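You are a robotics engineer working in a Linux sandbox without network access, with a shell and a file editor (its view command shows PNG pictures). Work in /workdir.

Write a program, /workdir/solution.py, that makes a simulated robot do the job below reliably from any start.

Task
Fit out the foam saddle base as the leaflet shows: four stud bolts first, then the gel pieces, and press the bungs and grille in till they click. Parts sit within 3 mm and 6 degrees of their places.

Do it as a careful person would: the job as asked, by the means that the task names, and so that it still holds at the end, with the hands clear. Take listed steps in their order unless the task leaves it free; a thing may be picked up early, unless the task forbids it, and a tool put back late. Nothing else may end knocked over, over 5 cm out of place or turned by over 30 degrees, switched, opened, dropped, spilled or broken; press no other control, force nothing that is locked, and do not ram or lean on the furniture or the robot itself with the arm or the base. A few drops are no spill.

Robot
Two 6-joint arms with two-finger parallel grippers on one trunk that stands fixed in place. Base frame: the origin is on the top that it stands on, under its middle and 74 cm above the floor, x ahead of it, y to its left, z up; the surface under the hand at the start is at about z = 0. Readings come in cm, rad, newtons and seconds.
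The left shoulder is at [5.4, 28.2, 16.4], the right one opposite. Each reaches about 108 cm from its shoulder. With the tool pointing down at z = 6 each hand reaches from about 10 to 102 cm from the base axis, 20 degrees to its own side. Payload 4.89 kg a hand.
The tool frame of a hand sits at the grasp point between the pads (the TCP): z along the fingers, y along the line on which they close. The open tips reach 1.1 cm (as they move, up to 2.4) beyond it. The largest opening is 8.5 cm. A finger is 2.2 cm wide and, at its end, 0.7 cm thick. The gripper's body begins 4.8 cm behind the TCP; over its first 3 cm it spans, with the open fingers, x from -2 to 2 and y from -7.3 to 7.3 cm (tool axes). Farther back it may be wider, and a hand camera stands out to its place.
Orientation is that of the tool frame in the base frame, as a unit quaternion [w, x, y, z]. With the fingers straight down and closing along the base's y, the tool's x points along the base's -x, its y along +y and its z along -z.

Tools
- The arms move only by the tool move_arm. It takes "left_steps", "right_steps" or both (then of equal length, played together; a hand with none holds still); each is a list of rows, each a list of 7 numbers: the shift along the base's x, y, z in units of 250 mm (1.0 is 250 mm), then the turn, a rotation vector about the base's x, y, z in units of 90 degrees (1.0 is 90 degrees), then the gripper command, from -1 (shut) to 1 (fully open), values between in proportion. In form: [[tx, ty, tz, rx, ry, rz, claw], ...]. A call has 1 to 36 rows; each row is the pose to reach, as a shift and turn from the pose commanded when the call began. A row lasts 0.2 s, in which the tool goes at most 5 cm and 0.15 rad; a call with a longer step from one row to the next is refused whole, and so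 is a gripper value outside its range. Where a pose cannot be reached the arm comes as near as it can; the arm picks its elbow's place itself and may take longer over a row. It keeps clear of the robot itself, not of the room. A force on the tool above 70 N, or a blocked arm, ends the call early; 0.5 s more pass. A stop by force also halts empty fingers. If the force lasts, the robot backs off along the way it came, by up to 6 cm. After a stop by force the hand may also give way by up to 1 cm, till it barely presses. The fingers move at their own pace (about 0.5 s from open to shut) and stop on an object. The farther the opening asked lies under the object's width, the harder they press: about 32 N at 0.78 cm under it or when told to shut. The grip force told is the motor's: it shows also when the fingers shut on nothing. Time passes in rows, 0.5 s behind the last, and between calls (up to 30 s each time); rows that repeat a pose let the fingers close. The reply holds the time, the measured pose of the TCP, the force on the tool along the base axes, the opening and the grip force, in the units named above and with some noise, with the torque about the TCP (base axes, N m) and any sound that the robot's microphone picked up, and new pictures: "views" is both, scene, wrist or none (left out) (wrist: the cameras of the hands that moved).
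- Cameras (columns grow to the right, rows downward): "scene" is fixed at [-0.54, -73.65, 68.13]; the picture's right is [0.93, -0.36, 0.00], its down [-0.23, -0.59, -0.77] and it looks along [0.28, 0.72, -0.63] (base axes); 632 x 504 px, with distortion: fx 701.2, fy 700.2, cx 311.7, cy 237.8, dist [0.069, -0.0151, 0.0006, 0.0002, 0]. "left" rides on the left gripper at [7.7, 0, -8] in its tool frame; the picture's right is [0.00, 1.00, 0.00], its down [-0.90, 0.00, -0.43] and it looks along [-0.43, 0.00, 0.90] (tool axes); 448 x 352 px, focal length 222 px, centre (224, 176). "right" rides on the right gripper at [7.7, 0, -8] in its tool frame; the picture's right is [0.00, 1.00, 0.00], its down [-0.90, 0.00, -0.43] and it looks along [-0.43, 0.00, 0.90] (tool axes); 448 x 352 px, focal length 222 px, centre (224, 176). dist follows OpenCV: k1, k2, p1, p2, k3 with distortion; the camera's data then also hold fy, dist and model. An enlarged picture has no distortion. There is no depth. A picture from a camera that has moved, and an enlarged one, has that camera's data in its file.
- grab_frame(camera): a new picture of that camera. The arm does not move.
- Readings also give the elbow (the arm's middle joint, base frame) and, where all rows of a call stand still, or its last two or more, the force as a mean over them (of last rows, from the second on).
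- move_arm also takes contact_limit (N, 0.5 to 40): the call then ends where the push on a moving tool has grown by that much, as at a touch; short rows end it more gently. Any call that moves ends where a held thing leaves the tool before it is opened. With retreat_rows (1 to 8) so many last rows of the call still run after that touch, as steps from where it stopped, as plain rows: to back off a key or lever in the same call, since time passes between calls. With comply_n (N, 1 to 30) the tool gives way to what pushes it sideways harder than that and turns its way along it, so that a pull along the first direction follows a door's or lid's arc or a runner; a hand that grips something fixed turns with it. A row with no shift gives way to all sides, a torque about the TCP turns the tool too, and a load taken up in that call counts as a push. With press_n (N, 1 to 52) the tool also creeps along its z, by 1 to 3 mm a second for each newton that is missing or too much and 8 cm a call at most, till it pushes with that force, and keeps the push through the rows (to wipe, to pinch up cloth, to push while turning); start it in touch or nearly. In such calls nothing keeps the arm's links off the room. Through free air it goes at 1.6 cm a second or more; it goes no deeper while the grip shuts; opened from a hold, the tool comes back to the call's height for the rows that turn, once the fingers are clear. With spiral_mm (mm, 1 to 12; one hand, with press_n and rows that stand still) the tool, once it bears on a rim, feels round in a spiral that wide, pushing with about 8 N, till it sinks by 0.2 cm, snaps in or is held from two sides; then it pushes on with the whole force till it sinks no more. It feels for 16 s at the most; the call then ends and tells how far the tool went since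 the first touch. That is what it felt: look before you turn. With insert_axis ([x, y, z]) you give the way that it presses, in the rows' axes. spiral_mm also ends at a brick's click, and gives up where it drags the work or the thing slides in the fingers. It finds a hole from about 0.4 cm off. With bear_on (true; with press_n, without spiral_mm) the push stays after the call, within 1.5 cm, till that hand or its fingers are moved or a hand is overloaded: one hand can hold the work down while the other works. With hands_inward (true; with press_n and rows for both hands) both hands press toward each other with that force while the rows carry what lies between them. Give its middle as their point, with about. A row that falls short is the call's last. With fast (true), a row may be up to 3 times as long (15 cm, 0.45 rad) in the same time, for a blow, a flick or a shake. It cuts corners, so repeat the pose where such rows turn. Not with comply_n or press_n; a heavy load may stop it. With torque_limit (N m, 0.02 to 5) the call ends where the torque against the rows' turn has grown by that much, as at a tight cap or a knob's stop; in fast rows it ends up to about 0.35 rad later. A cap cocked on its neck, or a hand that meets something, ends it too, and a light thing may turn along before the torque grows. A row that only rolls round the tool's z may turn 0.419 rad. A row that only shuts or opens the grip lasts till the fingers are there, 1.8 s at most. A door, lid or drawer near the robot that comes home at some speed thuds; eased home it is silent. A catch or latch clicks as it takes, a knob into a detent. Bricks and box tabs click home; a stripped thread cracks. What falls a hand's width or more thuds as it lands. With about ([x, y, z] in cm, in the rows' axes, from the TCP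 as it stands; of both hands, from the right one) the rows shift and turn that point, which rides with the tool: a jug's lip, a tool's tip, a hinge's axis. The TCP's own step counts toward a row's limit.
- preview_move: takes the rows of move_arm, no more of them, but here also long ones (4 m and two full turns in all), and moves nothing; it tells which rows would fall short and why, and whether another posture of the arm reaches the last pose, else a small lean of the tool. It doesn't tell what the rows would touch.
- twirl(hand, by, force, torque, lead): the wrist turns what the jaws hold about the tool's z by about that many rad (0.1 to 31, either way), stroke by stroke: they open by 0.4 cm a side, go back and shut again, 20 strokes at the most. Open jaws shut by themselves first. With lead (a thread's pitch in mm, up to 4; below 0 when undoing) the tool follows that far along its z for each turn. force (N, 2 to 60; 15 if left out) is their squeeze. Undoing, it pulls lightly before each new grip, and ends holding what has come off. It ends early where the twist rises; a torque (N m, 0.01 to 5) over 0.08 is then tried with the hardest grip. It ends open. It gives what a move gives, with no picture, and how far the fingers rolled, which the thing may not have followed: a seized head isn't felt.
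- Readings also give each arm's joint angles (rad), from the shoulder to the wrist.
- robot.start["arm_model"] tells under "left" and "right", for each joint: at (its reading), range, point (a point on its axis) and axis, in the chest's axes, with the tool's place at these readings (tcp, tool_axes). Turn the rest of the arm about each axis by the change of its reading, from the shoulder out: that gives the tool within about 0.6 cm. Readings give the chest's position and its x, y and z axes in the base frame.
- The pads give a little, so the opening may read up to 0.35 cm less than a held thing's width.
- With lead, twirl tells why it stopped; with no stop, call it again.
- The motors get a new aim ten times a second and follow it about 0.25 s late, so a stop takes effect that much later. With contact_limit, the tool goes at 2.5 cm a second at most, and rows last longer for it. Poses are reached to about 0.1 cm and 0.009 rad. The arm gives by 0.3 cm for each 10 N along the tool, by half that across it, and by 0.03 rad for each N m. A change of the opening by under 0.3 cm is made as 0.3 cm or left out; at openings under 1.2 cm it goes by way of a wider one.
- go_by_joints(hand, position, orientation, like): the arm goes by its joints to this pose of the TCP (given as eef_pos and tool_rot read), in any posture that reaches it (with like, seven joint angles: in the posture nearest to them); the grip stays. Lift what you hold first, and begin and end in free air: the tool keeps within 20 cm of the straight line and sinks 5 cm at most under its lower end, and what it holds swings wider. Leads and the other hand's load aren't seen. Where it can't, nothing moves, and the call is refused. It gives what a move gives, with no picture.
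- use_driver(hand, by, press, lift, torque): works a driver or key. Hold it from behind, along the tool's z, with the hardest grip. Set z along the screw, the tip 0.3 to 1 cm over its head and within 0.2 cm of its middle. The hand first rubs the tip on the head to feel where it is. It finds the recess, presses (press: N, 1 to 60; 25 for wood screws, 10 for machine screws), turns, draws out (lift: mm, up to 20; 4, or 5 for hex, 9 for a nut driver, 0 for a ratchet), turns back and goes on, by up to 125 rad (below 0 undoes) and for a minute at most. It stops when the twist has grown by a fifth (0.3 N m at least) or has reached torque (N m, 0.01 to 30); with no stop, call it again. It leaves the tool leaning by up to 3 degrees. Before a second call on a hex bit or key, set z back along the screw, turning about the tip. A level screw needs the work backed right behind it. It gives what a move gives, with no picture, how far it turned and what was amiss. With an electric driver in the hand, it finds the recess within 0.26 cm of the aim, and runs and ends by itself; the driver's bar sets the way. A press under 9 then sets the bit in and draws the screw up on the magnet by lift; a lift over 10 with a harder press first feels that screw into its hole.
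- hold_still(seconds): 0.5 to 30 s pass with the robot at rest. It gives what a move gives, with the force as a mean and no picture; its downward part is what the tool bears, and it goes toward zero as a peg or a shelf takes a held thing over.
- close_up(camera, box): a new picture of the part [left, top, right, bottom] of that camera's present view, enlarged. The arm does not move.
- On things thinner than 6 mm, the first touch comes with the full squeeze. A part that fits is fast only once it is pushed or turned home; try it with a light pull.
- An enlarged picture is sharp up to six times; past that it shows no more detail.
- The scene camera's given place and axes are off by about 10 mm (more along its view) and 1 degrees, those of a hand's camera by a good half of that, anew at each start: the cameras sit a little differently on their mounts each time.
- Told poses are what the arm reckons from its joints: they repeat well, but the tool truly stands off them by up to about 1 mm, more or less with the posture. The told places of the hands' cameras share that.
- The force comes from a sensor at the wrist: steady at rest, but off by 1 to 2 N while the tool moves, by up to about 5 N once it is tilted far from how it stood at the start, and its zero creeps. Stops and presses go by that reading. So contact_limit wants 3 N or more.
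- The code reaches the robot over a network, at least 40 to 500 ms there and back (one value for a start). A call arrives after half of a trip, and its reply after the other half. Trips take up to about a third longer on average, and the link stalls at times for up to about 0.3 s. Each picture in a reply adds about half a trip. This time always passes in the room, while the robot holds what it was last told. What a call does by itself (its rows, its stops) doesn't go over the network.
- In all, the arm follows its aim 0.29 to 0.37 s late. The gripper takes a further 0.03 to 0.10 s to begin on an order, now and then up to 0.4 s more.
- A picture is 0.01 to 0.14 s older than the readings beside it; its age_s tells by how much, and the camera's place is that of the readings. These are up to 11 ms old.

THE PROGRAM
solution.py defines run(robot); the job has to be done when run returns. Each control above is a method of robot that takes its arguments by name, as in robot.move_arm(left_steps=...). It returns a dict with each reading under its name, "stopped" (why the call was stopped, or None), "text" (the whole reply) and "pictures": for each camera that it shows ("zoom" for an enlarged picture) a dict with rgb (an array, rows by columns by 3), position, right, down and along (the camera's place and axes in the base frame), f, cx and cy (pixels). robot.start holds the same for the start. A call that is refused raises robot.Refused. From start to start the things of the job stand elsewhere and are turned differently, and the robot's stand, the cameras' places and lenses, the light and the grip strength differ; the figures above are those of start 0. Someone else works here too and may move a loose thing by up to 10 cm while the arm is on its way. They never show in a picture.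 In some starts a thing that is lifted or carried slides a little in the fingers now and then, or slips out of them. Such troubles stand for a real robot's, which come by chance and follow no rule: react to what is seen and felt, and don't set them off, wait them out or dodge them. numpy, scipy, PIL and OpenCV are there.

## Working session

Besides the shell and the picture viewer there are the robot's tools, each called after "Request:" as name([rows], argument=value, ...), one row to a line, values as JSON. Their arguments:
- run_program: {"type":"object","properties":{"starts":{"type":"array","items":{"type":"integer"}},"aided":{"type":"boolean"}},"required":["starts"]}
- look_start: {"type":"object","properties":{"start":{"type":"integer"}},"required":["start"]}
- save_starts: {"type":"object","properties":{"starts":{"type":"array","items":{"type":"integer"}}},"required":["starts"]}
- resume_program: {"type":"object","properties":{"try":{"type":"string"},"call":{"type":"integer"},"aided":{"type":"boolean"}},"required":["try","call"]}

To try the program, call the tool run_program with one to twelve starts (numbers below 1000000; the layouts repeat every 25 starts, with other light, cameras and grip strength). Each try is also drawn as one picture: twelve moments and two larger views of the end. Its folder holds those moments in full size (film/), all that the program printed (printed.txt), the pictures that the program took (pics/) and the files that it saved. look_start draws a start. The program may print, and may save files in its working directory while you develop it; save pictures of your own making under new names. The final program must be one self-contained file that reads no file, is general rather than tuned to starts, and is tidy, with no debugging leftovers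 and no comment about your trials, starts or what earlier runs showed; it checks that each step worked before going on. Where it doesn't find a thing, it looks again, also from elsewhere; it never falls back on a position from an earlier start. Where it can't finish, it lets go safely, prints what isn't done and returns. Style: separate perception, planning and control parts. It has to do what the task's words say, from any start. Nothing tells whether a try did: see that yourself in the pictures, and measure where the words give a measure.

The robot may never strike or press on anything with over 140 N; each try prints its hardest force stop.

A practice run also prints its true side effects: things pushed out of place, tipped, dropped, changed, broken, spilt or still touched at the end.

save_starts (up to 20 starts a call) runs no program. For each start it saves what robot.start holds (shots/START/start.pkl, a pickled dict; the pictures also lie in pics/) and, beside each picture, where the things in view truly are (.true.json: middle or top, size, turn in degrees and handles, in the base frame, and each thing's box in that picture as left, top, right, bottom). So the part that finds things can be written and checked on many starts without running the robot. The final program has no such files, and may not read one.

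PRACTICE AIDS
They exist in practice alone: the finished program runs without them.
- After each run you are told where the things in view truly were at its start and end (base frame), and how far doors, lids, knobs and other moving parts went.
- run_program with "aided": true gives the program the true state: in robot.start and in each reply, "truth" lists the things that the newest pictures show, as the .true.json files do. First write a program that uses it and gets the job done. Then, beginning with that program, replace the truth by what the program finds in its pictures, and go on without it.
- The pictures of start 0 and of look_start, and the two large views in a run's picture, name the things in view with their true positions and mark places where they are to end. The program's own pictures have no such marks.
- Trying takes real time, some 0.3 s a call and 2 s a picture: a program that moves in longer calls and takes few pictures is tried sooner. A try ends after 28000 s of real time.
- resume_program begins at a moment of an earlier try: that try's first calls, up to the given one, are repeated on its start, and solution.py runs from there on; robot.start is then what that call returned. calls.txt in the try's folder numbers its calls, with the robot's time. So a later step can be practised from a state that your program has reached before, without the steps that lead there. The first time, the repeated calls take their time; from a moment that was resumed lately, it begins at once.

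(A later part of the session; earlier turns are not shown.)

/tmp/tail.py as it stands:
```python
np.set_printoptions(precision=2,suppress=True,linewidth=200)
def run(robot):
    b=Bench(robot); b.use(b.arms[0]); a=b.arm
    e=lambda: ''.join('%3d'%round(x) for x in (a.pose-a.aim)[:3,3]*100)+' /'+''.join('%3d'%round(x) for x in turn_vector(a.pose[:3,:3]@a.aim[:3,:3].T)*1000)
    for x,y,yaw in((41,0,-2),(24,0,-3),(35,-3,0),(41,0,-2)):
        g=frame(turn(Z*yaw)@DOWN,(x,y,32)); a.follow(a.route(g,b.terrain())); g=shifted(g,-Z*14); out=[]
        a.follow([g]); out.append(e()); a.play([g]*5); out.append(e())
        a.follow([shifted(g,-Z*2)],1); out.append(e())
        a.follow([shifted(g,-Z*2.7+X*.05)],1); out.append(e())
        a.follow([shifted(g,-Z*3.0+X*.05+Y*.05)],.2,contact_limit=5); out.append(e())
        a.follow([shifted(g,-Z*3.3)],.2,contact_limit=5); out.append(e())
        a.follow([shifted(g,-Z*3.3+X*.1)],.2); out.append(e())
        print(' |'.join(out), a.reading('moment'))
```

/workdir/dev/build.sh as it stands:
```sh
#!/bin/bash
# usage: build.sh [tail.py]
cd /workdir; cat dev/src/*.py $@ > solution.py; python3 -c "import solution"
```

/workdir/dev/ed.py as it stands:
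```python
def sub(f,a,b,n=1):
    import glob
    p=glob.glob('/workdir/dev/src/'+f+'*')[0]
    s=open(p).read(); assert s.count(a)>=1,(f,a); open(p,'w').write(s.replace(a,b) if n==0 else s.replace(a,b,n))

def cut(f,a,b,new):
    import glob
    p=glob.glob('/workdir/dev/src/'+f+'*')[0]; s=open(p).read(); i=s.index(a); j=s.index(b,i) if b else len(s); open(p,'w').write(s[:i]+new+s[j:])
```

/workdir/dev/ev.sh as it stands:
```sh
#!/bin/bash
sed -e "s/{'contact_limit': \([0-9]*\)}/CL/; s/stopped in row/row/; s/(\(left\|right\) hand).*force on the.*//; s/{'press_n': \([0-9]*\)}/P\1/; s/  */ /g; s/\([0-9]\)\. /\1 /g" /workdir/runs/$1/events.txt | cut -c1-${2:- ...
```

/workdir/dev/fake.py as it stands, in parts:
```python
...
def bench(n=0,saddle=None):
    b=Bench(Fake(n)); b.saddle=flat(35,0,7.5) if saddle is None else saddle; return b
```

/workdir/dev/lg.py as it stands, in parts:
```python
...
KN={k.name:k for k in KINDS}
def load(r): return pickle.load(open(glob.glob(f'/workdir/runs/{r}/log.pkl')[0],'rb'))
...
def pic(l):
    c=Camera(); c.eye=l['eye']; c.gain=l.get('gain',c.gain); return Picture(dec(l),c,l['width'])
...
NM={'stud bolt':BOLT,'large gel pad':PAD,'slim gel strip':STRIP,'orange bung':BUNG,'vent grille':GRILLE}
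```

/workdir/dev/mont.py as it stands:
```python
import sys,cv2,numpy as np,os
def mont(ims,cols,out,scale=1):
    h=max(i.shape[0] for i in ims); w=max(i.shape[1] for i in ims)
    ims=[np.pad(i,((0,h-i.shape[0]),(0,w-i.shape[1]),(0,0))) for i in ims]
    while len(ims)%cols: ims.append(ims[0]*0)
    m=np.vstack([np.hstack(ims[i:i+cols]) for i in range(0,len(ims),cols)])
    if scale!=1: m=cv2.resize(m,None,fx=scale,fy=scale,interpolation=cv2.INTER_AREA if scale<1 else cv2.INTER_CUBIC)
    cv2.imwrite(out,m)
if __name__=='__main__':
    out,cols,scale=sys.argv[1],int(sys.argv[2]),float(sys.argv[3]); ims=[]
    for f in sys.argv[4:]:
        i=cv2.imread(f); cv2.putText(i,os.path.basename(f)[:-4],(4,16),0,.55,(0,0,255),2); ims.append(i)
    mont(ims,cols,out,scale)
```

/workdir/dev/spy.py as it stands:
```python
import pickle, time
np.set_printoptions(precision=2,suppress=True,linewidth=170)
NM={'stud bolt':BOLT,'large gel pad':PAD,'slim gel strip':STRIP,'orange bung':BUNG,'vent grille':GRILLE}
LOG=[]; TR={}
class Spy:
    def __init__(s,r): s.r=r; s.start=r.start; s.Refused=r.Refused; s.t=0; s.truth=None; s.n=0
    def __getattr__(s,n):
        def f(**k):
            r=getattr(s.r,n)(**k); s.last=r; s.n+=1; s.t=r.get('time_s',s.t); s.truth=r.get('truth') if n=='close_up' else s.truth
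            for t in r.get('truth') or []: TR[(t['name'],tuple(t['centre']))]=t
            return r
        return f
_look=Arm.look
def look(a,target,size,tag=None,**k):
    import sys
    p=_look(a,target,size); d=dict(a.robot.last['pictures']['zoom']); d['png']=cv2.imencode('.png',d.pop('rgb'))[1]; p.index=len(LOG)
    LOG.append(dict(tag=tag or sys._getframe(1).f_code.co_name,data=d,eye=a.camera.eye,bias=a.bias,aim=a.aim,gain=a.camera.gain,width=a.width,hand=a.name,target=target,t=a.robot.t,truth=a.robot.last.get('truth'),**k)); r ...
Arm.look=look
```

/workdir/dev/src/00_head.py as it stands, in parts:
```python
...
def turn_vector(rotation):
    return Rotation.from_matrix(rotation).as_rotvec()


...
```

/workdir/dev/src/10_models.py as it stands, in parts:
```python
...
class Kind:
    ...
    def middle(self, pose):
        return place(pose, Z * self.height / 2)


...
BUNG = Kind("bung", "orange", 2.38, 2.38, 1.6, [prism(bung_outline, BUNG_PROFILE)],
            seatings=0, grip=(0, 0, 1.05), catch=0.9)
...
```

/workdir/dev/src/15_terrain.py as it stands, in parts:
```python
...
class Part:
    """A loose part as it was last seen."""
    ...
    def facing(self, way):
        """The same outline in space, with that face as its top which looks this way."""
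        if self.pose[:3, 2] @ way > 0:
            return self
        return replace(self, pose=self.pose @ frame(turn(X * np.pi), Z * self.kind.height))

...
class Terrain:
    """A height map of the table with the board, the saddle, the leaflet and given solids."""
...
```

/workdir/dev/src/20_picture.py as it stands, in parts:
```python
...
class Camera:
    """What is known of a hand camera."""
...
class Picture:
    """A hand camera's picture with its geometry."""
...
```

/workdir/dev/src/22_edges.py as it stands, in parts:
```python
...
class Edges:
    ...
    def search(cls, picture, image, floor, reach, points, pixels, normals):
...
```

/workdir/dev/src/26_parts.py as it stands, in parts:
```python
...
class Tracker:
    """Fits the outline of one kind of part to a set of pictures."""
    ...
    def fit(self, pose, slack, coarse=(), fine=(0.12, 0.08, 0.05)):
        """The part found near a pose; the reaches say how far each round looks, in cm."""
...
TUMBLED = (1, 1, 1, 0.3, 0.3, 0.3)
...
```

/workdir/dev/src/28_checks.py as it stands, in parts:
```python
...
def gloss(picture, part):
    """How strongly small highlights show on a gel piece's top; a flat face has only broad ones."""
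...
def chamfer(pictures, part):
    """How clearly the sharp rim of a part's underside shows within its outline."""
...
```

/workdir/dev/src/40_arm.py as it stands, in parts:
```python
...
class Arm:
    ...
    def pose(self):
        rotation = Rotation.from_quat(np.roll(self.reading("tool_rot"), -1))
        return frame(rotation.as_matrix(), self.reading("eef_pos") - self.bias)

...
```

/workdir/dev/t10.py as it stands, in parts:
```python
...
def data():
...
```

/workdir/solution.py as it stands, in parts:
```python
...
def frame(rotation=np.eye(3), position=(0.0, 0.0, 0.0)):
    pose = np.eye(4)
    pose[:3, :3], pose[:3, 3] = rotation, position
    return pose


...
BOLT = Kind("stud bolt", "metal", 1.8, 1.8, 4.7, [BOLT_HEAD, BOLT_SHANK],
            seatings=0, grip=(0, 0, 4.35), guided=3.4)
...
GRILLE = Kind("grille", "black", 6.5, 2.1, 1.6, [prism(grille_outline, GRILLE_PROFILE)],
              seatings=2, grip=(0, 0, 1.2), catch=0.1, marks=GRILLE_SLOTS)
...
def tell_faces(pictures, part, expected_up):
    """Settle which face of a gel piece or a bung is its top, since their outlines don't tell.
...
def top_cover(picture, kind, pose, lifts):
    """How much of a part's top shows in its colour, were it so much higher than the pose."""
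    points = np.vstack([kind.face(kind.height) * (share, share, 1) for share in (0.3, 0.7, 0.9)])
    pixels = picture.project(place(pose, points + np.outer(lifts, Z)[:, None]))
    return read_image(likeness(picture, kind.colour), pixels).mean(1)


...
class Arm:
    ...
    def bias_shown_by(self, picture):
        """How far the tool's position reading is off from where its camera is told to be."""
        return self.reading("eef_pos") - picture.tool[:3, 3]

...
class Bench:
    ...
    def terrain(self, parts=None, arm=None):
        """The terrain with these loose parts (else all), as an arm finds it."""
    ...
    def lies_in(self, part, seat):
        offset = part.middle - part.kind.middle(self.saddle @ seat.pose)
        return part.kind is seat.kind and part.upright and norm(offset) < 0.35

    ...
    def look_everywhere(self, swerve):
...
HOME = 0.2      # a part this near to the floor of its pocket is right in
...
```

View /workdir/view/s1017.png

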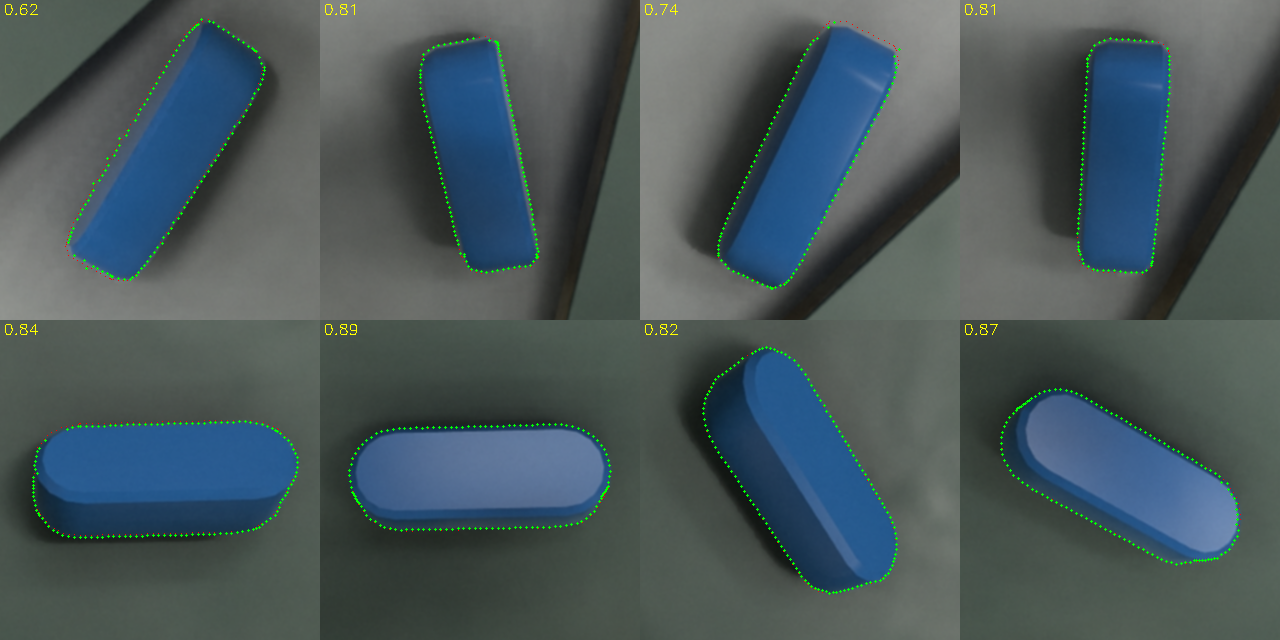

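```bash
cd /workdir/dev; cat > t24.py <<'E'
from lg import *
cases=[];n=0
for r in sorted(glob.glob('/workdir/runs/0[123]*/log.pkl')):
    name=r.split('/')[-2]
    if int(name[:3])<17: continue
    try: L=pickle.load(open(r,'rb'))
    except Exception as e: continue
    i=0
    while i<len(L):
        if L[i]['tag']=='examine':
            j=i
            while j+1<len(L) and L[j+1]['tag']=='examine' and np.allclose(L[j+1]['target'],L[i]['target']): j+=1
            e=L[j]
            if e.get('kind') in ('large gel pad','slim gel strip','bung') and e.get('found'):
                k=KN[e['kind']]; m=k.middle(e['found'][0][0])
                T=[t for t in (e['truth'] or []) if NM.get(t['name']) is k and norm((t['centre']-m)[:2])<1]
                if T and (T[0]['tilt']>8 or int(name[:3])>=32 and not (name=='035_start1021' and i>70)): cases.append((name,i,j,T[0],L[i:j+1]))
            i=j
        i+=1
pickle.dump(cases,open('gelcases.pkl','wb'))
import collections
print(collections.Counter((c[3]['name'],int(round(c[3]['tilt']/22.5))*22.5) for c in cases))
E
python3 t24.py; cat > t25.py <<'E'
from lg import *
rows=[]
for name,i,j,T,E in pickle.load(open('gelcases.pkl','rb')):
    e=E[-1]; k=KN[e['kind']]; sad=e['saddle']; Te=Terrain(sad,sad); P=[pic(x) for x in E]
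    part=Part(k,e['found'][0][0]); tr=Tracker(k,P,Te)
    up,dn=[tr.fit(part.facing(w*Z).pose,TUMBLED,(),(.12,.08,.05,.05)) for w in (1,-1)]
    g=max(gloss(p,part.facing(Z)) for p in P) if k is not BUNG else 0
    rows.append((k.name[-4:],T['tilt'],name,i,len(P),round(up.quality,2),round(up.quality-dn.quality,2),round(float(g),3),round(float(chamfer(P,dn)),2),bool(part.pose[2,2]>0)))
pickle.dump(rows,open('gelrows.pkl','wb'))
for k in (' pad','trip','bung'):
    R=[r for r in rows if r[0]==k]
    U=np.array([r[6:9] for r in R if r[1]<20])
    print(k,'upright n',len(U),'percentiles 0,5,50,95,100 of dq,gloss,chamfer\n',np.percentile(U,[0,5,50,95,100],axis=0).T)
    for r in sorted(R):
        if r[1]>=20: print(r)
E
time python3 t25.py
```

```text
Counter({('large gel pad', 0.0): 48, ('orange bung', 0.0): 47, ('slim gel strip', 0.0): 42, ('large gel pad', 22.5): 28, ('orange bung', 67.5): 13, ('orange bung', 90.0): 11, ('large gel pad', 180.0): 11, ('orange bung', 112.5): 8, ('slim gel strip', 22.5): 7, ('slim gel strip', 90.0): 6, ('slim gel strip', 180.0): 6, ('large gel pad', 112.5): 4, ('large gel pad', 90.0): 4, ('orange bung', 180.0): 3, ('orange bung', 135.0): 2, ('orange bung', 22.5): 2, ('slim gel strip', 135.0): 1})
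 pad upright n 73 percentiles 0,5,50,95,100 of dq,gloss,chamfer
 [[-0.04  -0.004  0.05   0.158  0.22 ]
 [ 0.013  0.019  0.053  0.105  0.127]
 [ 0.22   0.408  0.71   0.91   0.93 ]]
(' pad', 23, '017_start13', 93, 2, 0.89, 0.15, 0.014, 0.38, True)
(' pad', 23, '035_start1013', 71, 2, 0.84, 0.19, 0.013, 0.27, True)
(' pad', 29, '024_start136', 60, 2, 0.85, 0.13, 0.01, 0.66, True)
(' pad', 90, '023_start122', 38, 2, 0.62, -0.24, 0.021, 0.08, False)
(' pad', 90, '023_start124', 31, 2, 0.52, -0.31, 0.017, 0.0, False)
(' pad', 90, '023_start127', 38, 2, 0.89, 0.2, 0.031, 0.28, True)
(' pad', 90, '023_start128', 31, 2, 0.87, 0.19, 0.043, 0.1, True)
(' pad', 121, '021_start119', 42, 2, 0.36, 0.04, 0.053, 0.0, True)
(' pad', 121, '021_start119', 84, 2, 0.32, 0.01, 0.079, 0.01, True)
(' pad', 121, '021_start119', 89, 2, 0.43, -0.03, 0.049, 0.0, True)
(' pad', 121, '021_start119', 94, 2, 0.38, 0.01, 0.03, 0.0, True)
(' pad', 180, '021_start120', 43, 2, 0.78, -0.03, 0.003, 0.63, True)
(' pad', 180, '023_start122', 45, 2, 0.75, -0.05, 0.004, 0.38, False)
(' pad', 180, '023_start122', 47, 2, 0.73, -0.17, 0.005, 0.58, False)
(' pad', 180, '023_start122', 49, 2, 0.63, -0.2, 0.005, 0.94, False)
(' pad', 180, '023_start127', 45, 2, 0.78, -0.09, 0.005, 0.67, False)
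(' pad', 180, '023_start127', 47, 2, 0.73, -0.11, 0.003, 0.91, False)
(' pad', 180, '023_start127', 49, 2, 0.69, -0.21, 0.002, 0.58, False)
(' pad', 180, '023_start128', 38, 2, 0.83, -0.05, 0.003, 0.66, False)
(' pad', 180, '023_start128', 40, 2, 0.71, -0.11, 0.005, 0.91, False)
(' pad', 180, '023_start128', 42, 2, 0.74, -0.16, 0.003, 0.44, False)
(' pad', 180, '023_start128', 48, 2, 0.78, -0.07, 0.003, 0.8, False)
trip upright n 45 percentiles 0,5,50,95,100 of dq,gloss,chamfer
 [[0.01  0.012 0.04  0.146 0.19 ]
 [0.006 0.013 0.042 0.099 0.142]
 [0.32  0.372 0.6   0.808 0.89 ]]
('trip', 20, '024_start152', 66, 2, 0.81, 0.07, 0.015, 0.26, True)
('trip', 20, '032_start202', 66, 2, 0.8, 0.03, 0.014, 0.35, True)
('trip', 23, '019_start109', 66, 2, 0.86, 0.27, 0.022, 0.2, True)
('trip', 23, '032_start209', 66, 2, 0.83, 0.25, 0.022, 0.15, True)
('trip', 90, '023_start122', 62, 2, 0.9, 0.21, 0.015, 0.72, True)
('trip', 90, '023_start122', 80, 2, 0.82, 0.2, 0.034, 0.28, True)
('trip', 90, '023_start122', 98, 2, 0.83, 0.19, 0.032, 0.73, True)
('trip', 90, '023_start128', 72, 2, 0.74, 0.17, 0.026, 0.15, True)
('trip', 90, '024_start142', 66, 4, 0.75, 0.08, 0.031, 0.46, True)
('trip', 90, '035_start1017', 66, 4, 0.62, -0.13, 0.02, 0.31, False)
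('trip', 135, '035_start1017', 75, 4, 0.65, -0.23, 0.01, 0.74, False)
('trip', 180, '023_start122', 69, 2, 0.79, -0.08, 0.004, 0.45, False)
('trip', 180, '023_start122', 71, 2, 0.62, -0.2, 0.005, 0.55, False)
('trip', 180, '023_start122', 73, 2, 0.75, -0.01, 0.005, 0.27, True)
('trip', 180, '023_start128', 61, 2, 0.88, -0.04, 0.003, 0.75, True)
('trip', 180, '023_start128', 63, 2, 0.55, -0.19, 0.002, 0.61, False)
('trip', 180, '023_start128', 65, 2, 0.59, -0.24, 0.004, 0.81, False)
bung upright n 48 percentiles 0,5,50,95,100 of dq,gloss,chamfer
 [[-0.04  -0.036 -0.01   0.023  0.12 ]
 [ 0.     0.     0.     0.     0.   ]
 [ 0.     0.     0.02   0.09   0.11 ]]
('bung', 25, '019_start115', 87, 2, 0.65, 0.01, 0.0, 0.01, True)
('bung', 59, '019_start107', 91, 2, 0.69, 0.01, 0.0, 0.0, True)
('bung', 67, '019_start107', 97, 2, 0.74, -0.07, 0.0, 0.01, True)
('bung', 67, '019_start107', 102, 2, 0.54, -0.19, 0.0, 0.0, True)
('bung', 67, '019_start107', 107, 2, 0.68, 0.17, 0.0, 0.04, True)
('bung', 67, '019_start107', 112, 2, 0.74, 0.05, 0.0, 0.04, True)
('bung', 67, '019_start107', 128, 2, 0.66, -0.14, 0.0, 0.0, True)
('bung', 67, '019_start107', 133, 2, 0.76, -0.07, 0.0, 0.0, True)
('bung', 67, '019_start107', 138, 2, 0.77, -0.06, 0.0, 0.0, True)
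('bung', 67, '019_start107', 143, 2, 0.75, 0.18, 0.0, 0.03, True)
('bung', 67, '019_start107', 159, 2, 0.62, -0.13, 0.0, 0.0, True)
('bung', 67, '019_start107', 164, 2, 0.52, -0.06, 0.0, 0.0, False)
('bung', 67, '019_start107', 169, 2, 0.77, 0.13, 0.0, 0.09, True)
('bung', 67, '019_start107', 174, 2, 0.69, 0.06, 0.0, 0.15, True)
('bung', 92, '019_start111', 82, 2, 0.69, -0.13, 0.0, 0.55, True)
('bung', 92, '019_start114', 104, 2, 0.59, -0.22, 0.0, 0.82, False)
('bung', 92, '019_start114', 163, 2, 0.53, -0.25, 0.0, 0.85, True)
('bung', 92, '019_start114', 168, 2, 0.7, -0.05, 0.0, 0.24, True)
('bung', 92, '019_start114', 172, 2, 0.63, -0.12, 0.0, 0.84, True)
('bung', 92, '019_start114', 177, 2, 0.63, -0.1, 0.0, 0.54, True)
('bung', 92, '021_start120', 109, 2, 0.77, -0.02, 0.0, 0.47, False)
('bung', 92, '021_start120', 127, 2, 0.73, -0.07, 0.0, 0.0, True)
('bung', 92, '021_start120', 141, 2, 0.78, -0.03, 0.0, 0.71, False)
('bung', 92, '021_start120', 148, 2, 0.64, -0.19, 0.0, 0.22, True)
('bung', 92, '021_start121', 93, 2, 0.62, 0.01, 0.0, 0.77, False)
('bung', 122, '021_start119', 151, 2, 0.61, -0.13, 0.0, 0.24, True)
('bung', 122, '021_start119', 156, 2, 0.65, -0.15, 0.0, 0.29, True)
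('bung', 122, '021_start119', 161, 2, 0.67, -0.11, 0.0, 0.34, True)
('bung', 122, '021_start119', 166, 2, 0.59, 0.23, 0.0, 0.43, False)
('bung', 122, '021_start119', 182, 2, 0.71, -0.04, 0.0, 0.27, False)
('bung', 122, '021_start119', 187, 2, 0.7, -0.11, 0.0, 0.23, False)
('bung', 122, '021_start119', 192, 2, 0.71, -0.01, 0.0, 0.22, True)
('bung', 122, '021_start119', 197, 2, 0.64, -0.14, 0.0, 0.27, True)
('bung', 127, '019_start114', 97, 2, 0.69, -0.07, 0.0, 0.64, False)
('bung', 128, '019_start114', 89, 2, 0.43, 0.0, 0.0, 0.03, True)
('bung', 180, '019_start111', 89, 2, 0.8, -0.04, 0.0, 0.6, True)
('bung', 180, '019_start116', 88, 2, 0.81, -0.04, 0.0, 0.53, True)
('bung', 180, '021_start120', 134, 2, 0.7, -0.04, 0.0, 0.73, False)
real	0m11.568s
user	0m18.077s
sys	0m0.100s
```

```bash
cd /workdir/dev; python3 - <<'E'
import pickle,numpy as np
R=[r for r in pickle.load(open('gelrows.pkl','rb')) if r[0]!='bung' and not 60<r[1]<125]
for w in (.04,.06,.08,.1):
    ev=np.array([r[6]+w*np.clip(np.log(max(r[7],1e-3)/.007),-1,1) for r in R]); up=np.array([r[1]<90 for r in R])
    print(w,np.sort(ev[up])[:5].round(3),np.sort(ev[~up])[-5:].round(3))
print([r for r in R if r[1]<90 and r[7]<.013])
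E
cd ..; dev/ev.sh 035_start1021 200 | sed -n 1,32p; python3 - <<'E'
import pickle,numpy as np,glob
np.set_printoptions(precision=2,suppress=True)
for r in ['1021','1013','1012','1017','1014']:
    L=pickle.load(open(f'/workdir/runs/035_start{r}/log.pkl','rb')); e=[l for l in L if l['tag']=='track_saddle'][9]
    print(r,e['hand'],e['bias'],e['eye'][:3,3],e['width'])
E
grep -n "" runs/035_start1021/calls.txt | sed -n 214,222p | cut -c1-400
```

```text
0.04 [0.   0.03 0.03 0.03 0.03] [-0.084 -0.074 -0.072 -0.064 -0.023]
0.06 [0.02  0.046 0.05  0.05  0.05 ] [-0.101 -0.091 -0.084 -0.081 -0.03 ]
0.08 [0.04  0.061 0.07  0.07  0.07 ] [-0.117 -0.108 -0.098 -0.095 -0.037]
0.1 [0.06  0.076 0.09  0.09  0.09 ] [-0.125 -0.124 -0.115 -0.106 -0.044]
[('trip', 17, '019_start18', 71, 2, 0.89, 0.16, 0.006, 0.37, True), (' pad', 29, '024_start136', 60, 2, 0.85, 0.13, 0.01, 0.66, True), ('trip', 16, '024_start152', 78, 2, 0.85, 0.09, 0.01, 0.4, True), ('trip', 17, '035_start1018', 70, 2, 0.89, 0.19, 0.01, 0.38, True)]
 147.6 23 stock [('bolt', 17, 22, 2, 0, 0.62), ('bolt', 24, 19, 4, 0, 0.57), ('bolt', 29, 24, 4, 0, 0.57), ('bolt', 29, 19, 4, 0, 0.57), (' pad', 22, -31, 2, 3, 0.75), (' pad', 15, -7, 0, 174, 0.71), 
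 147.6 23 == right stud bolt
 147.6 23 -- call 96
 181.9 25 examine right [29 19 3.5] tilt 0 q0.65 err[ 0.04 -0.04 -0.09] tilt0
 191.6 26 pick w1.81 lean0 cost0.00 
 198.3 27 held q0.64 [-0.06 0.02 0.01] [0.5 0 0.4] err[ 0.03 0.03 -0.07] tilt0
 217.1 29 seated True err[ 0.11 0.01 -0.05] tilt0
 217.1 29 == left stud bolt
 217.1 29 -- call 120
 229.0 31 examine right [29 24 3.6] tilt 0 q0.64 err[ 0.03 -0.02 -0.02] tilt0
 239.4 32 pick w1.76 lean0 cost0.00 
 246.9 33 held q0.83 [0.04 0.04 0.01] [1.9 0.1 0.1] err[ 0.06 -0.01 0.03] tilt2
 265.7 35 seated True err[ 0.02 -0.02 -0.05] tilt0
 265.7 35 == front nose stud bolt
 265.7 35 -- call 144
 276.0 37 examine right [24 19 3.6] tilt 0 q0.65 err[ 0.02 -0.03 -0.02] tilt0
 285.7 38 pick w1.76 lean0 cost0.00 
 293.0 39 held q0.76 [-0.01 0.04 0.03] [ 0.8 -0.2 -0.2] err[ 0.04 -0.12 0.05] tilt1
 310.7 41 seated True err[ 0 -0.08 -0.05] tilt0
 310.7 41 == rear nose stud bolt
 310.7 41 -- call 168
 320.1 43 examine right [16.7 21.9 2.4] tilt 0 q0.64 err[ 0.01 -0.03 -0.04] tilt0
 329.9 44 pick w1.81 lean0 cost0.00 
 337.1 45 held q0.84 [0.05 0.03 0.02] [ 1.2 0.3 -0.6] err[ 0.04 -0.03 0.06] tilt1
 354.5 47 seated True err[ 0.02 -0.06 -0.05] tilt0
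 354.5 47 == left large gel pad
 354.5 47 -- call 192
 385.8 49 examine left [ 21.8 -30.9 2 ] tilt 0 q0.81 err[-0.01 -0.08 -0.05] tilt0
 395.0 50 pick w5.00 lean0 cost0.04 
 402.4 51 held q0.88 [-0.02 -0.01 -0.01] [-0 -0.2 0.1] err[-0.02 -0.06 -0.02] tilt1
 416.7 53 seated True err[-0.02 -0.08 0 ] tilt0
 429.7 53 play CL dz0.26 z10.23 [0 0 0.] row 21 
1021 left [0.05 0.17 0.22] [-0.3  -0.47 -1.6 ] 8.53
1013 left [0.08 0.04 0.02] [ 0.06  0.59 -0.39] 8.48
1012 right [ 0.06 -0.08 -0.02] [-0.43  0.19 -1.13] 8.53
1017 left [-0.08 -0.04 -0.01] [-0.26 -0.59  0.44] 8.51
1014 left [ 0.05 -0.09  0.03] [ 0.09 -0.46 -1.18] 8.53
214:214 405.8 s move_arm
215:215 408.7 s move_arm
216:216 410.7 s move_arm
217:217 413.2 s move_arm
218:218 413.6 s preview_move
219:219 416.7 s move_arm
220:220 417.0 s close_up
221:221 417.5 s preview_move
222:222 421.0 s move_arm
```

```bash
cd /workdir; python3 - <<'E'
import pickle,numpy as np,glob,re
np.set_printoptions(precision=2,suppress=True)
rows=[]
for r in sorted(glob.glob('/workdir/runs/03[25]_start*')):
    L=pickle.load(open(r+'/log.pkl','rb')); D={}
    prev=''
    for l in open(r+'/events.txt'):
        if "contact_limit': 8" in l and 'seated' in prev:
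            e=L[int(l.split()[1])]; D.setdefault(e['hand'],[]).append([float(re.search(r'dz([-\d.]+)',l)[1])-.56,*e['bias']])
        prev=l
    for h,v in D.items(): rows.append(np.mean(v,0)); print(r[-13:],h,len(v),np.mean(v,0))
R=np.array(rows); print(np.polyfit(R[:,3],R[:,0],1), R[:,0].std(), (R[:,0]+R[:,3]).std())
E
```

```text
/032_start201 left 4 [-0.07 -0.08 -0.07  0.03]
/032_start202 left 4 [-0.09  0.09 -0.05  0.02]
/032_start203 right 4 [-0.04  0.07  0.05 -0.01]
/032_start204 right 1 [-0.02  0.01 -0.03 -0.01]
/032_start204 left 3 [-0.09 -0.06 -0.02  0.03]
/032_start205 right 1 [-0.05 -0.05 -0.03  0.02]
/032_start205 left 3 [-0.06 -0.07  0.03  0.03]
/032_start206 left 1 [-0.04 -0.04 -0.09 -0.  ]
/032_start207 left 4 [-0.06  0.1  -0.04  0.02]
/032_start208 left 4 [-0.05  0.04 -0.07  0.03]
/032_start209 left 4 [-0.07 -0.05  0.07  0.02]
/032_start210 right 1 [-0.06  0.05  0.    0.01]
/032_start210 left 3 [-0.02  0.04 -0.07 -0.  ]
/032_start211 right 4 [-0.02 -0.06  0.03 -0.02]
035_start1012 right 4 [ 0.    0.04 -0.07 -0.03]
035_start1013 left 4 [-0.15  0.07  0.05  0.03]
035_start1014 left 4 [-0.11  0.03 -0.08  0.02]
035_start1015 right 4 [-0.08  0.01  0.06 -0.  ]
035_start1016 right 1 [-0.05  0.06  0.05 -0.01]
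035_start1016 left 3 [-0.09  0.09 -0.04  0.01]
035_start1017 left 4 [-0.01 -0.07 -0.07  0.02]
035_start1018 right 1 [-0.01  0.07  0.   -0.  ]
035_start1018 left 3 [-0.02  0.08 -0.06  0.03]
035_start1019 left 4 [-0.05 -0.06 -0.07  0.02]
035_start1020 right 1 [-0.05 -0.04 -0.01  0.01]
035_start1020 left 3 [-0.08 -0.04  0.07  0.03]
035_start1021 left 1 [-0.3   0.05  0.17  0.22]
035_start1022 right 4 [-0.06 -0.02 -0.05 -0.02]
/035_start200 right 4 [-0.09 -0.05 -0.    0.  ]
[-1.11 -0.04] 0.05540736610584516 0.029596895841361888
```

```bash
cd /workdir; python3 - <<'E'
import pickle,numpy as np,glob,re
np.set_printoptions(precision=2,suppress=True,linewidth=150)
L=pickle.load(open('/workdir/runs/035_start1021/log.pkl','rb'))
for i in list(range(12,24,3))+list(range(48,64)): print(i,L[i]['hand'],L[i]['tag'],L[i]['bias'],L[i]['aim'][:3,3])
for r in sorted(glob.glob('/workdir/runs/03[25]_start*')):
    L=pickle.load(open(r+'/log.pkl','rb')); out=[]
    for h in ('left','right'):
        I=[i for i,l in enumerate(L) if l['hand']==h]
        if not I: continue
        B=np.array([L[i]['bias'] for i in I]); d=np.linalg.norm(B-np.median(B,0),axis=1)
        out+=[(i,L[i]['tag'],round(float(x),2)) for i,x in zip(I,d) if x>.12]
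    print(r[-13:],out[:8])
E
grep -o "" /dev/null; python3 -c "
import pickle;L=pickle.load(open('/workdir/runs/035_start1021/log.pkl','rb'));print(L[53]['data'].keys())"
```

```text
12 right view [0.07 0.1  0.  ] [29.22  1.5  39.13]
15 right view [0.05 0.09 0.07] [26.75 -2.85 22.23]
18 right view [ 0.04  0.17 -0.02] [45.48 16.27 25.2 ]
21 right view [ 0.02  0.19 -0.  ] [29.46 16.29 25.22]
48 left examine [0.08 0.16 0.17] [ 18.11 -30.18  13.34]
49 left examine [0.05 0.14 0.22] [ 22.95 -29.95  10.79]
50 left pick [0.09 0.15 0.21] [ 21.3  -31.27   6.77]
51 left measure_hold [0.07 0.11 0.22] [28.11  5.22 13.1 ]
52 left track_saddle [0.07 0.11 0.22] [28.11  5.22 13.1 ]
53 left track_saddle [0.05 0.17 0.22] [27.2   3.78 16.49]
54 left view [-0.07  0.12  0.21] [22.98  7.02 30.57]
55 left view [-0.01  0.08  0.23] [29.21  1.83 30.93]
56 left view [0.03 0.15 0.22] [30.81  9.81 30.56]
57 left examine [-0.    0.16  0.21] [ 13.01 -13.25  10.46]
58 left examine [0.1  0.1  0.22] [16.71 -6.52  9.44]
59 left pick [-0.01  0.12  0.22] [16.37 -7.37  5.58]
60 left measure_hold [0.07 0.08 0.21] [28.23  5.16 13.23]
61 left track_saddle [0.07 0.08 0.21] [28.23  5.16 13.23]
62 left measure_hold [0.11 0.11 0.21] [28.27  5.09 13.23]
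63 left track_saddle [0.11 0.11 0.21] [28.27  5.09 13.23]
/032_start200 []
/032_start201 []
/032_start202 []
/032_start203 []
/032_start204 []
/032_start205 []
/032_start206 []
/032_start207 []
/032_start208 []
/032_start209 []
/032_start210 []
/032_start211 []
035_start1012 [(1, 'view', 0.14), (3, 'view', 0.17)]
035_start1013 []
035_start1014 []
035_start1015 []
035_start1016 []
035_start1017 []
035_start1018 []
035_start1019 []
035_start1020 []
035_start1021 [(1, 'view', 0.13), (3, 'view', 0.19), (54, 'view', 0.12), (69, 'view', 0.14), (73, 'examine', 0.13), (74, 'pick', 0.14), (84, 'view', 0.14), (87, 'examine', 0.16)]
035_start1022 []
/035_start200 []
dict_keys(['position', 'right', 'down', 'along', 'f', 'cx', 'cy', 'age_s', 'png'])
```

Request:
save_starts(starts=[1021,21,46,71,96,1046,1071,1100,1101,1102,1103,1104,1105,1106,1107,1108,1109,1110,1111,1112])

```text
shots/1021: start.pkl, pics/000_scene.true.json, pics/000_right.true.json, pics/000_left.true.json
shots/21: start.pkl, pics/000_scene.true.json, pics/000_right.true.json, pics/000_left.true.json
shots/46: start.pkl, pics/000_scene.true.json, pics/000_right.true.json, pics/000_left.true.json
shots/71: start.pkl, pics/000_scene.true.json, pics/000_right.true.json, pics/000_left.true.json
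shots/96: start.pkl, pics/000_scene.true.json, pics/000_right.true.json, pics/000_left.true.json
shots/1046: start.pkl, pics/000_scene.true.json, pics/000_right.true.json, pics/000_left.true.json
shots/1071: start.pkl, pics/000_scene.true.json, pics/000_right.true.json, pics/000_left.true.json
shots/1100: start.pkl, pics/000_scene.true.json, pics/000_right.true.json, pics/000_left.true.json
shots/1101: start.pkl, pics/000_scene.true.json, pics/000_right.true.json, pics/000_left.true.json
shots/1102: start.pkl, pics/000_scene.true.json, pics/000_right.true.json, pics/000_left.true.json
shots/1103: start.pkl, pics/000_scene.true.json, pics/000_right.true.json, pics/000_left.true.json
shots/1104: start.pkl, pics/000_scene.true.json, pics/000_right.true.json, pics/000_left.true.json
shots/1105: start.pkl, pics/000_scene.true.json, pics/000_right.true.json, pics/000_left.true.json
shots/1106: start.pkl, pics/000_scene.true.json, pics/000_right.true.json, pics/000_left.true.json
shots/1107: start.pkl, pics/000_scene.true.json, pics/000_right.true.json, pics/000_left.true.json
shots/1108: start.pkl, pics/000_scene.true.json, pics/000_right.true.json, pics/000_left.true.json
shots/1109: start.pkl, pics/000_scene.true.json, pics/000_right.true.json, pics/000_left.true.json
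shots/1110: start.pkl, pics/000_scene.true.json, pics/000_right.true.json, pics/000_left.true.json
shots/1111: start.pkl, pics/000_scene.true.json, pics/000_right.true.json, pics/000_left.true.json
shots/1112: start.pkl, pics/000_scene.true.json, pics/000_right.true.json, pics/000_left.true.json
```

```bash
cd /workdir/dev; ./build.sh; cat > t26.py <<'E'
from lg import *
rows=[]
for f in sorted(glob.glob('/workdir/shots/*/start.pkl'),key=lambda f:int(f.split('/')[-2])):
    s=pickle.load(open(f,'rb')); o=[]
    for h in ('left','right'):
        p=Picture(s['pictures'][h],Camera(),8.5)
        R=Rotation.from_quat(np.roll(s[h+'_tool_rot'],-1)).as_matrix()
        o+=[np.array(s[h+'_eef_pos'])-p.tool[:3,3],turn_vector(R@p.tool[:3,:3].T)]
    rows.append((int(f.split('/')[-2]),np.concatenate(o),s['chest position']))
A=np.array([r[1] for r in rows]); print(len(A),A.mean(0),A.std(0))
for n,o,c in rows:
    if abs(o[[2,8]]).max()>.08 or abs(o).max()>.17 or n%25==21: print(n,o.round(3),c)
E
python3 t26.py
```

```text
44 [-0.023  0.011  0.025  0.     0.     0.    -0.007 -0.01  -0.015  0.     0.     0.   ] [0.078 0.059 0.035 0.001 0.001 0.001 0.045 0.053 0.021 0.001 0.001 0.001]
21 [-0.078 -0.031  0.042 -0.001 -0.     0.    -0.013 -0.07   0.007  0.     0.    -0.   ] [-0.01, 0.0, 16.39]
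46 [-0.088 -0.05   0.032  0.     0.    -0.001 -0.001 -0.06  -0.001 -0.001  0.    -0.   ] [-0.0, -0.02, 16.38]
71 [-0.009 -0.046  0.051  0.002  0.001  0.001  0.046  0.005 -0.014  0.002 -0.001  0.001] [-0.0, 0.01, 16.42]
96 [ 0.069 -0.026  0.029 -0.001 -0.001 -0.     0.049  0.024  0.018 -0.    -0.001 -0.001] [-0.0, 0.01, 16.41]
1021 [-0.072  0.114  0.198 -0.     0.     0.001  0.09   0.061  0.    -0.    -0.     0.   ] [0.0, -0.0, 16.4]
1046 [ 0.099  0.008  0.019  0.     0.    -0.     0.029  0.037 -0.022  0.    -0.     0.001] [0.0, 0.01, 16.4]
1071 [-0.066 -0.013  0.024  0.    -0.002 -0.    -0.012 -0.041 -0.022  0.001 -0.001 -0.001] [-0.0, 0.01, 16.41]
1102 [ 0.14  -0.106  0.12   0.     0.     0.     0.051 -0.009 -0.039 -0.001 -0.    -0.001] [0.0, 0.01, 16.41]
```

```bash
cd /workdir/dev; python3 - <<'E'
from ed import sub,cut
sub('20','''        self.eye = np.eye(4)      # its true pose, seen from the told one
''','''        self.rise = np.zeros(3)   # brings its told height in line with the arm's readings
        self.eye = np.eye(4)      # its true pose, seen from the told one
''')
sub('20','frame(axes.as_matrix(), data["position"])','frame(axes.as_matrix(), data["position"] + camera.rise)')
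sub('40','''        self.bias = self.bias_shown_by(self.lens)
''','''        self.camera.rise, self.bias = self.bias_shown_by(self.lens) * [Z, X + Y]
''')
cut('28','def tell_faces(','def top_cover(','''def tell_faces(pictures, terrain, part, expected_up):
    """Settle which face of a gel piece or a bung is its top, since their outlines barely tell.

    A gel piece has a domed, glossy top and a flat underside; a bung is chamfered below.
    """
    if part.kind in (BOLT, GRILLE):
        return part
    on_its_side = abs(part.pose[2, 2]) < 0.5
    up, down = part.facing(Z), part.facing(-Z)
    if part.kind is BUNG and on_its_side:
        return part.facing(expected_up)
    if part.kind is BUNG:
        return down if chamfer(pictures, down) > 0.3 else up
    tracker = Tracker(part.kind, pictures, terrain)
    lead = tracker.fit(up.pose, TUMBLED).quality - tracker.fit(down.pose, TUMBLED).quality
    if not on_its_side:
        lead += 0.08 * np.log(np.clip(max(gloss(p, up) for p in pictures) / 0.007, 0.37, 2.7))
    return up if lead > 0 else down


''')
sub('50','found = [tell_faces(pictures, part, self.laid_up) for part in found]','found = [tell_faces(pictures, self.terrain([]), part, self.laid_up) for part in found]')
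sub('52','if abs(height) < HOME and','if -2 * HOME < height < HOME and')
sub('52','''            bench.look_everywhere(swerve=(-40, 25, 0)[number % 3])
''','''            bench.look_everywhere(swerve=(-40, 25, 0)[number % 3])
        self.may_be_in = any(bench.lies_in(part, self.seat) for part in bench.loose)
''')
sub('52','# a part has left the fingers near the seat','# a part has left the fingers near the seat, or shows in it')
E
cat ed.py; ./build.sh; grep -n -A24 "^def tell_faces" ../solution.py | tail -8; cat > t27.py <<'E'
from lg import *
bad=0;n=0
for name,i,j,T,E in pickle.load(open('gelcases.pkl','rb')):
    e=E[-1]; k=KN[e['kind']]; sad=e['saddle']; P=[pic(x) for x in E]
    if k is BUNG: continue
    part=Part(k,e['found'][0][0])
    for start in (part,part.facing(-part.pose[:3,2])):
        r=tell_faces(P,Terrain(sad,sad),start,Z); n+=1
        if 60<T['tilt']<125: print(name,i,T['tilt'],r.pose[:3,2])
        elif (r.pose[2,2]>0)!=(T['tilt']<90): bad+=1; print('BAD',name,i,T['tilt'])
print(n,bad)
E
python3 t27.py; ./ev.sh 035_start1018 150 | sed -n '/== right slim/,/== front bung/p';  ./ev.sh 032_start203 150 | grep -B4 -A8 'cannot get'
```

```text
def sub(f,a,b,n=1):
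    import glob
    p=glob.glob('/workdir/dev/src/'+f+'*')[0]
    s=open(p).read(); assert s.count(a)>=1,(f,a); open(p,'w').write(s.replace(a,b) if n==0 else s.replace(a,b,n))

def cut(f,a,b,new):
    import glob
    p=glob.glob('/workdir/dev/src/'+f+'*')[0]; s=open(p).read(); i=s.index(a); j=s.index(b,i) if b else len(s); open(p,'w').write(s[:i]+new+s[j:])
1087-    return up if lead > 0 else down
1088-
1089-
1090-def top_cover(picture, kind, pose, lifts):
1091-    """How much of a part's top shows in its colour, were it so much higher than the pose."""
1092-    points = np.vstack([kind.face(kind.height) * (share, share, 1) for share in (0.3, 0.7, 0.9)])
1093-    pixels = picture.project(place(pose, points + np.outer(lifts, Z)[:, None]))
1094-    return read_image(likeness(picture, kind.colour), pixels).mean(1)
021_start119 42 121 [-0.97   0.059  0.237]
021_start119 42 121 [-0.97   0.059  0.237]
021_start119 84 121 [0.911 0.134 0.39 ]
021_start119 84 121 [0.911 0.134 0.39 ]
021_start119 89 121 [ 0.995 -0.067 -0.074]
021_start119 89 121 [ 0.995 -0.067 -0.074]
021_start119 94 121 [-0.998  0.053  0.026]
021_start119 94 121 [-0.998  0.053  0.026]
023_start122 38 90 [-0.867  0.497 -0.004]
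023_start122 38 90 [-0.867  0.497 -0.004]
023_start122 62 90 [-1.    -0.011  0.013]
023_start122 62 90 [-1.    -0.011  0.013]
023_start122 80 90 [0.869 0.495 0.011]
023_start122 80 90 [0.869 0.495 0.011]
023_start122 98 90 [ 1.   -0.01  0.  ]
023_start122 98 90 [ 1.   -0.01  0.  ]
023_start124 31 90 [-1.     0.001 -0.003]
023_start124 31 90 [-1.     0.001 -0.003]
023_start127 38 90 [ 0.493 -0.87   0.003]
023_start127 38 90 [ 0.493 -0.87   0.003]
023_start128 31 90 [-0.55   0.835  0.004]
023_start128 31 90 [-0.55   0.835  0.004]
023_start128 72 90 [1.    0.002 0.029]
023_start128 72 90 [1.    0.002 0.029]
024_start142 66 90 [ 0.341 -0.94   0.   ]
024_start142 66 90 [ 0.341 -0.94   0.   ]
035_start1017 66 90 [ 0.336 -0.942 -0.001]
035_start1017 66 90 [ 0.336 -0.942 -0.001]
314 0
 542.3 69 == right slim gel strip
 542.3 69 -- call 298
 550.2 71 examine left [ 31 -37.8 1.6] tilt 18 q0.88 err[-0.03 -0.02 0.07] tilt17
 558.8 72 pick w1.91 lean7 cost1.12 
 561.5 72 !! insert the left hand cannot get at the seat
 561.5 73 held q0.76 [-0 0 0.03] [-0.1 -0.2 -0.3] err[-0.03 0.09 0.06] tilt17
 583.5 73 set down [ 34.9 -24 2.1] 0
 594.9 76 stock [('trip', 35, -24, 2, 5, 0.75)]
 594.9 76 -- call 333
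 605.7 78 examine left [ 35 -24 2.1] tilt 1 q0.88 err[-0.04 0 0.06] tilt0
 614.4 79 pick w1.91 lean0 cost0.01 
 620.4 80 held q0.85 [-0.01 0.01 0.01] [-0.4 -0.4 -0.4] err[-0.08 0.06 0.04] tilt1
 633.0 82 seated True err[-0.06 0.1 0.01] tilt0
 640.5 82 play CL dz0.54 z10.51 [0 0 1.] row 20 
 642.9 82 == front bung
 678.5 91 stock [('ille', 43, 9, 2, 0, 0.98)]
 678.5 91 -- call 397
 685.0 93 examine right [43.4 8.7 2 ] tilt 0 q1.02 err[-0.12 -0.15 0.01] tilt0
 693.4 94 pick w2.07 lean12 cost1.57 
 696.0 94 !! insert the right hand cannot get at the seat
 696.0 95 held q0.91 [-0.03 0.03 0.03] [0.4 0.1 0.4] err[-0.03 -0.05 0.01] tilt0
 710.1 95 set down [ 39.8 -19.2 2 ] 1
 720.9 98 stock [('ille', 40, -19, 3, 27, 0.57)]
 720.9 98 -- call 424
 732.2 100 examine right [ 39.8 -19.2 2 ] tilt 0 q1.08 err[-0.09 -0.07 -0.02] tilt0
 740.4 101 pick w2.11 lean0 cost0.00 
 746.4 102 held q0.83 [-0.04 0.02 0.01] [ 0.3 -0.1 -0.2] err[-0.01 -0.07 -0 ] tilt0
 758.5 104 seated True err[-0.06 -0.08 -0.08] tilt0
```

```bash
cd /workdir; dev/build.sh dev/spy.py dev/tail_d.py
```

```text
(no output)
```

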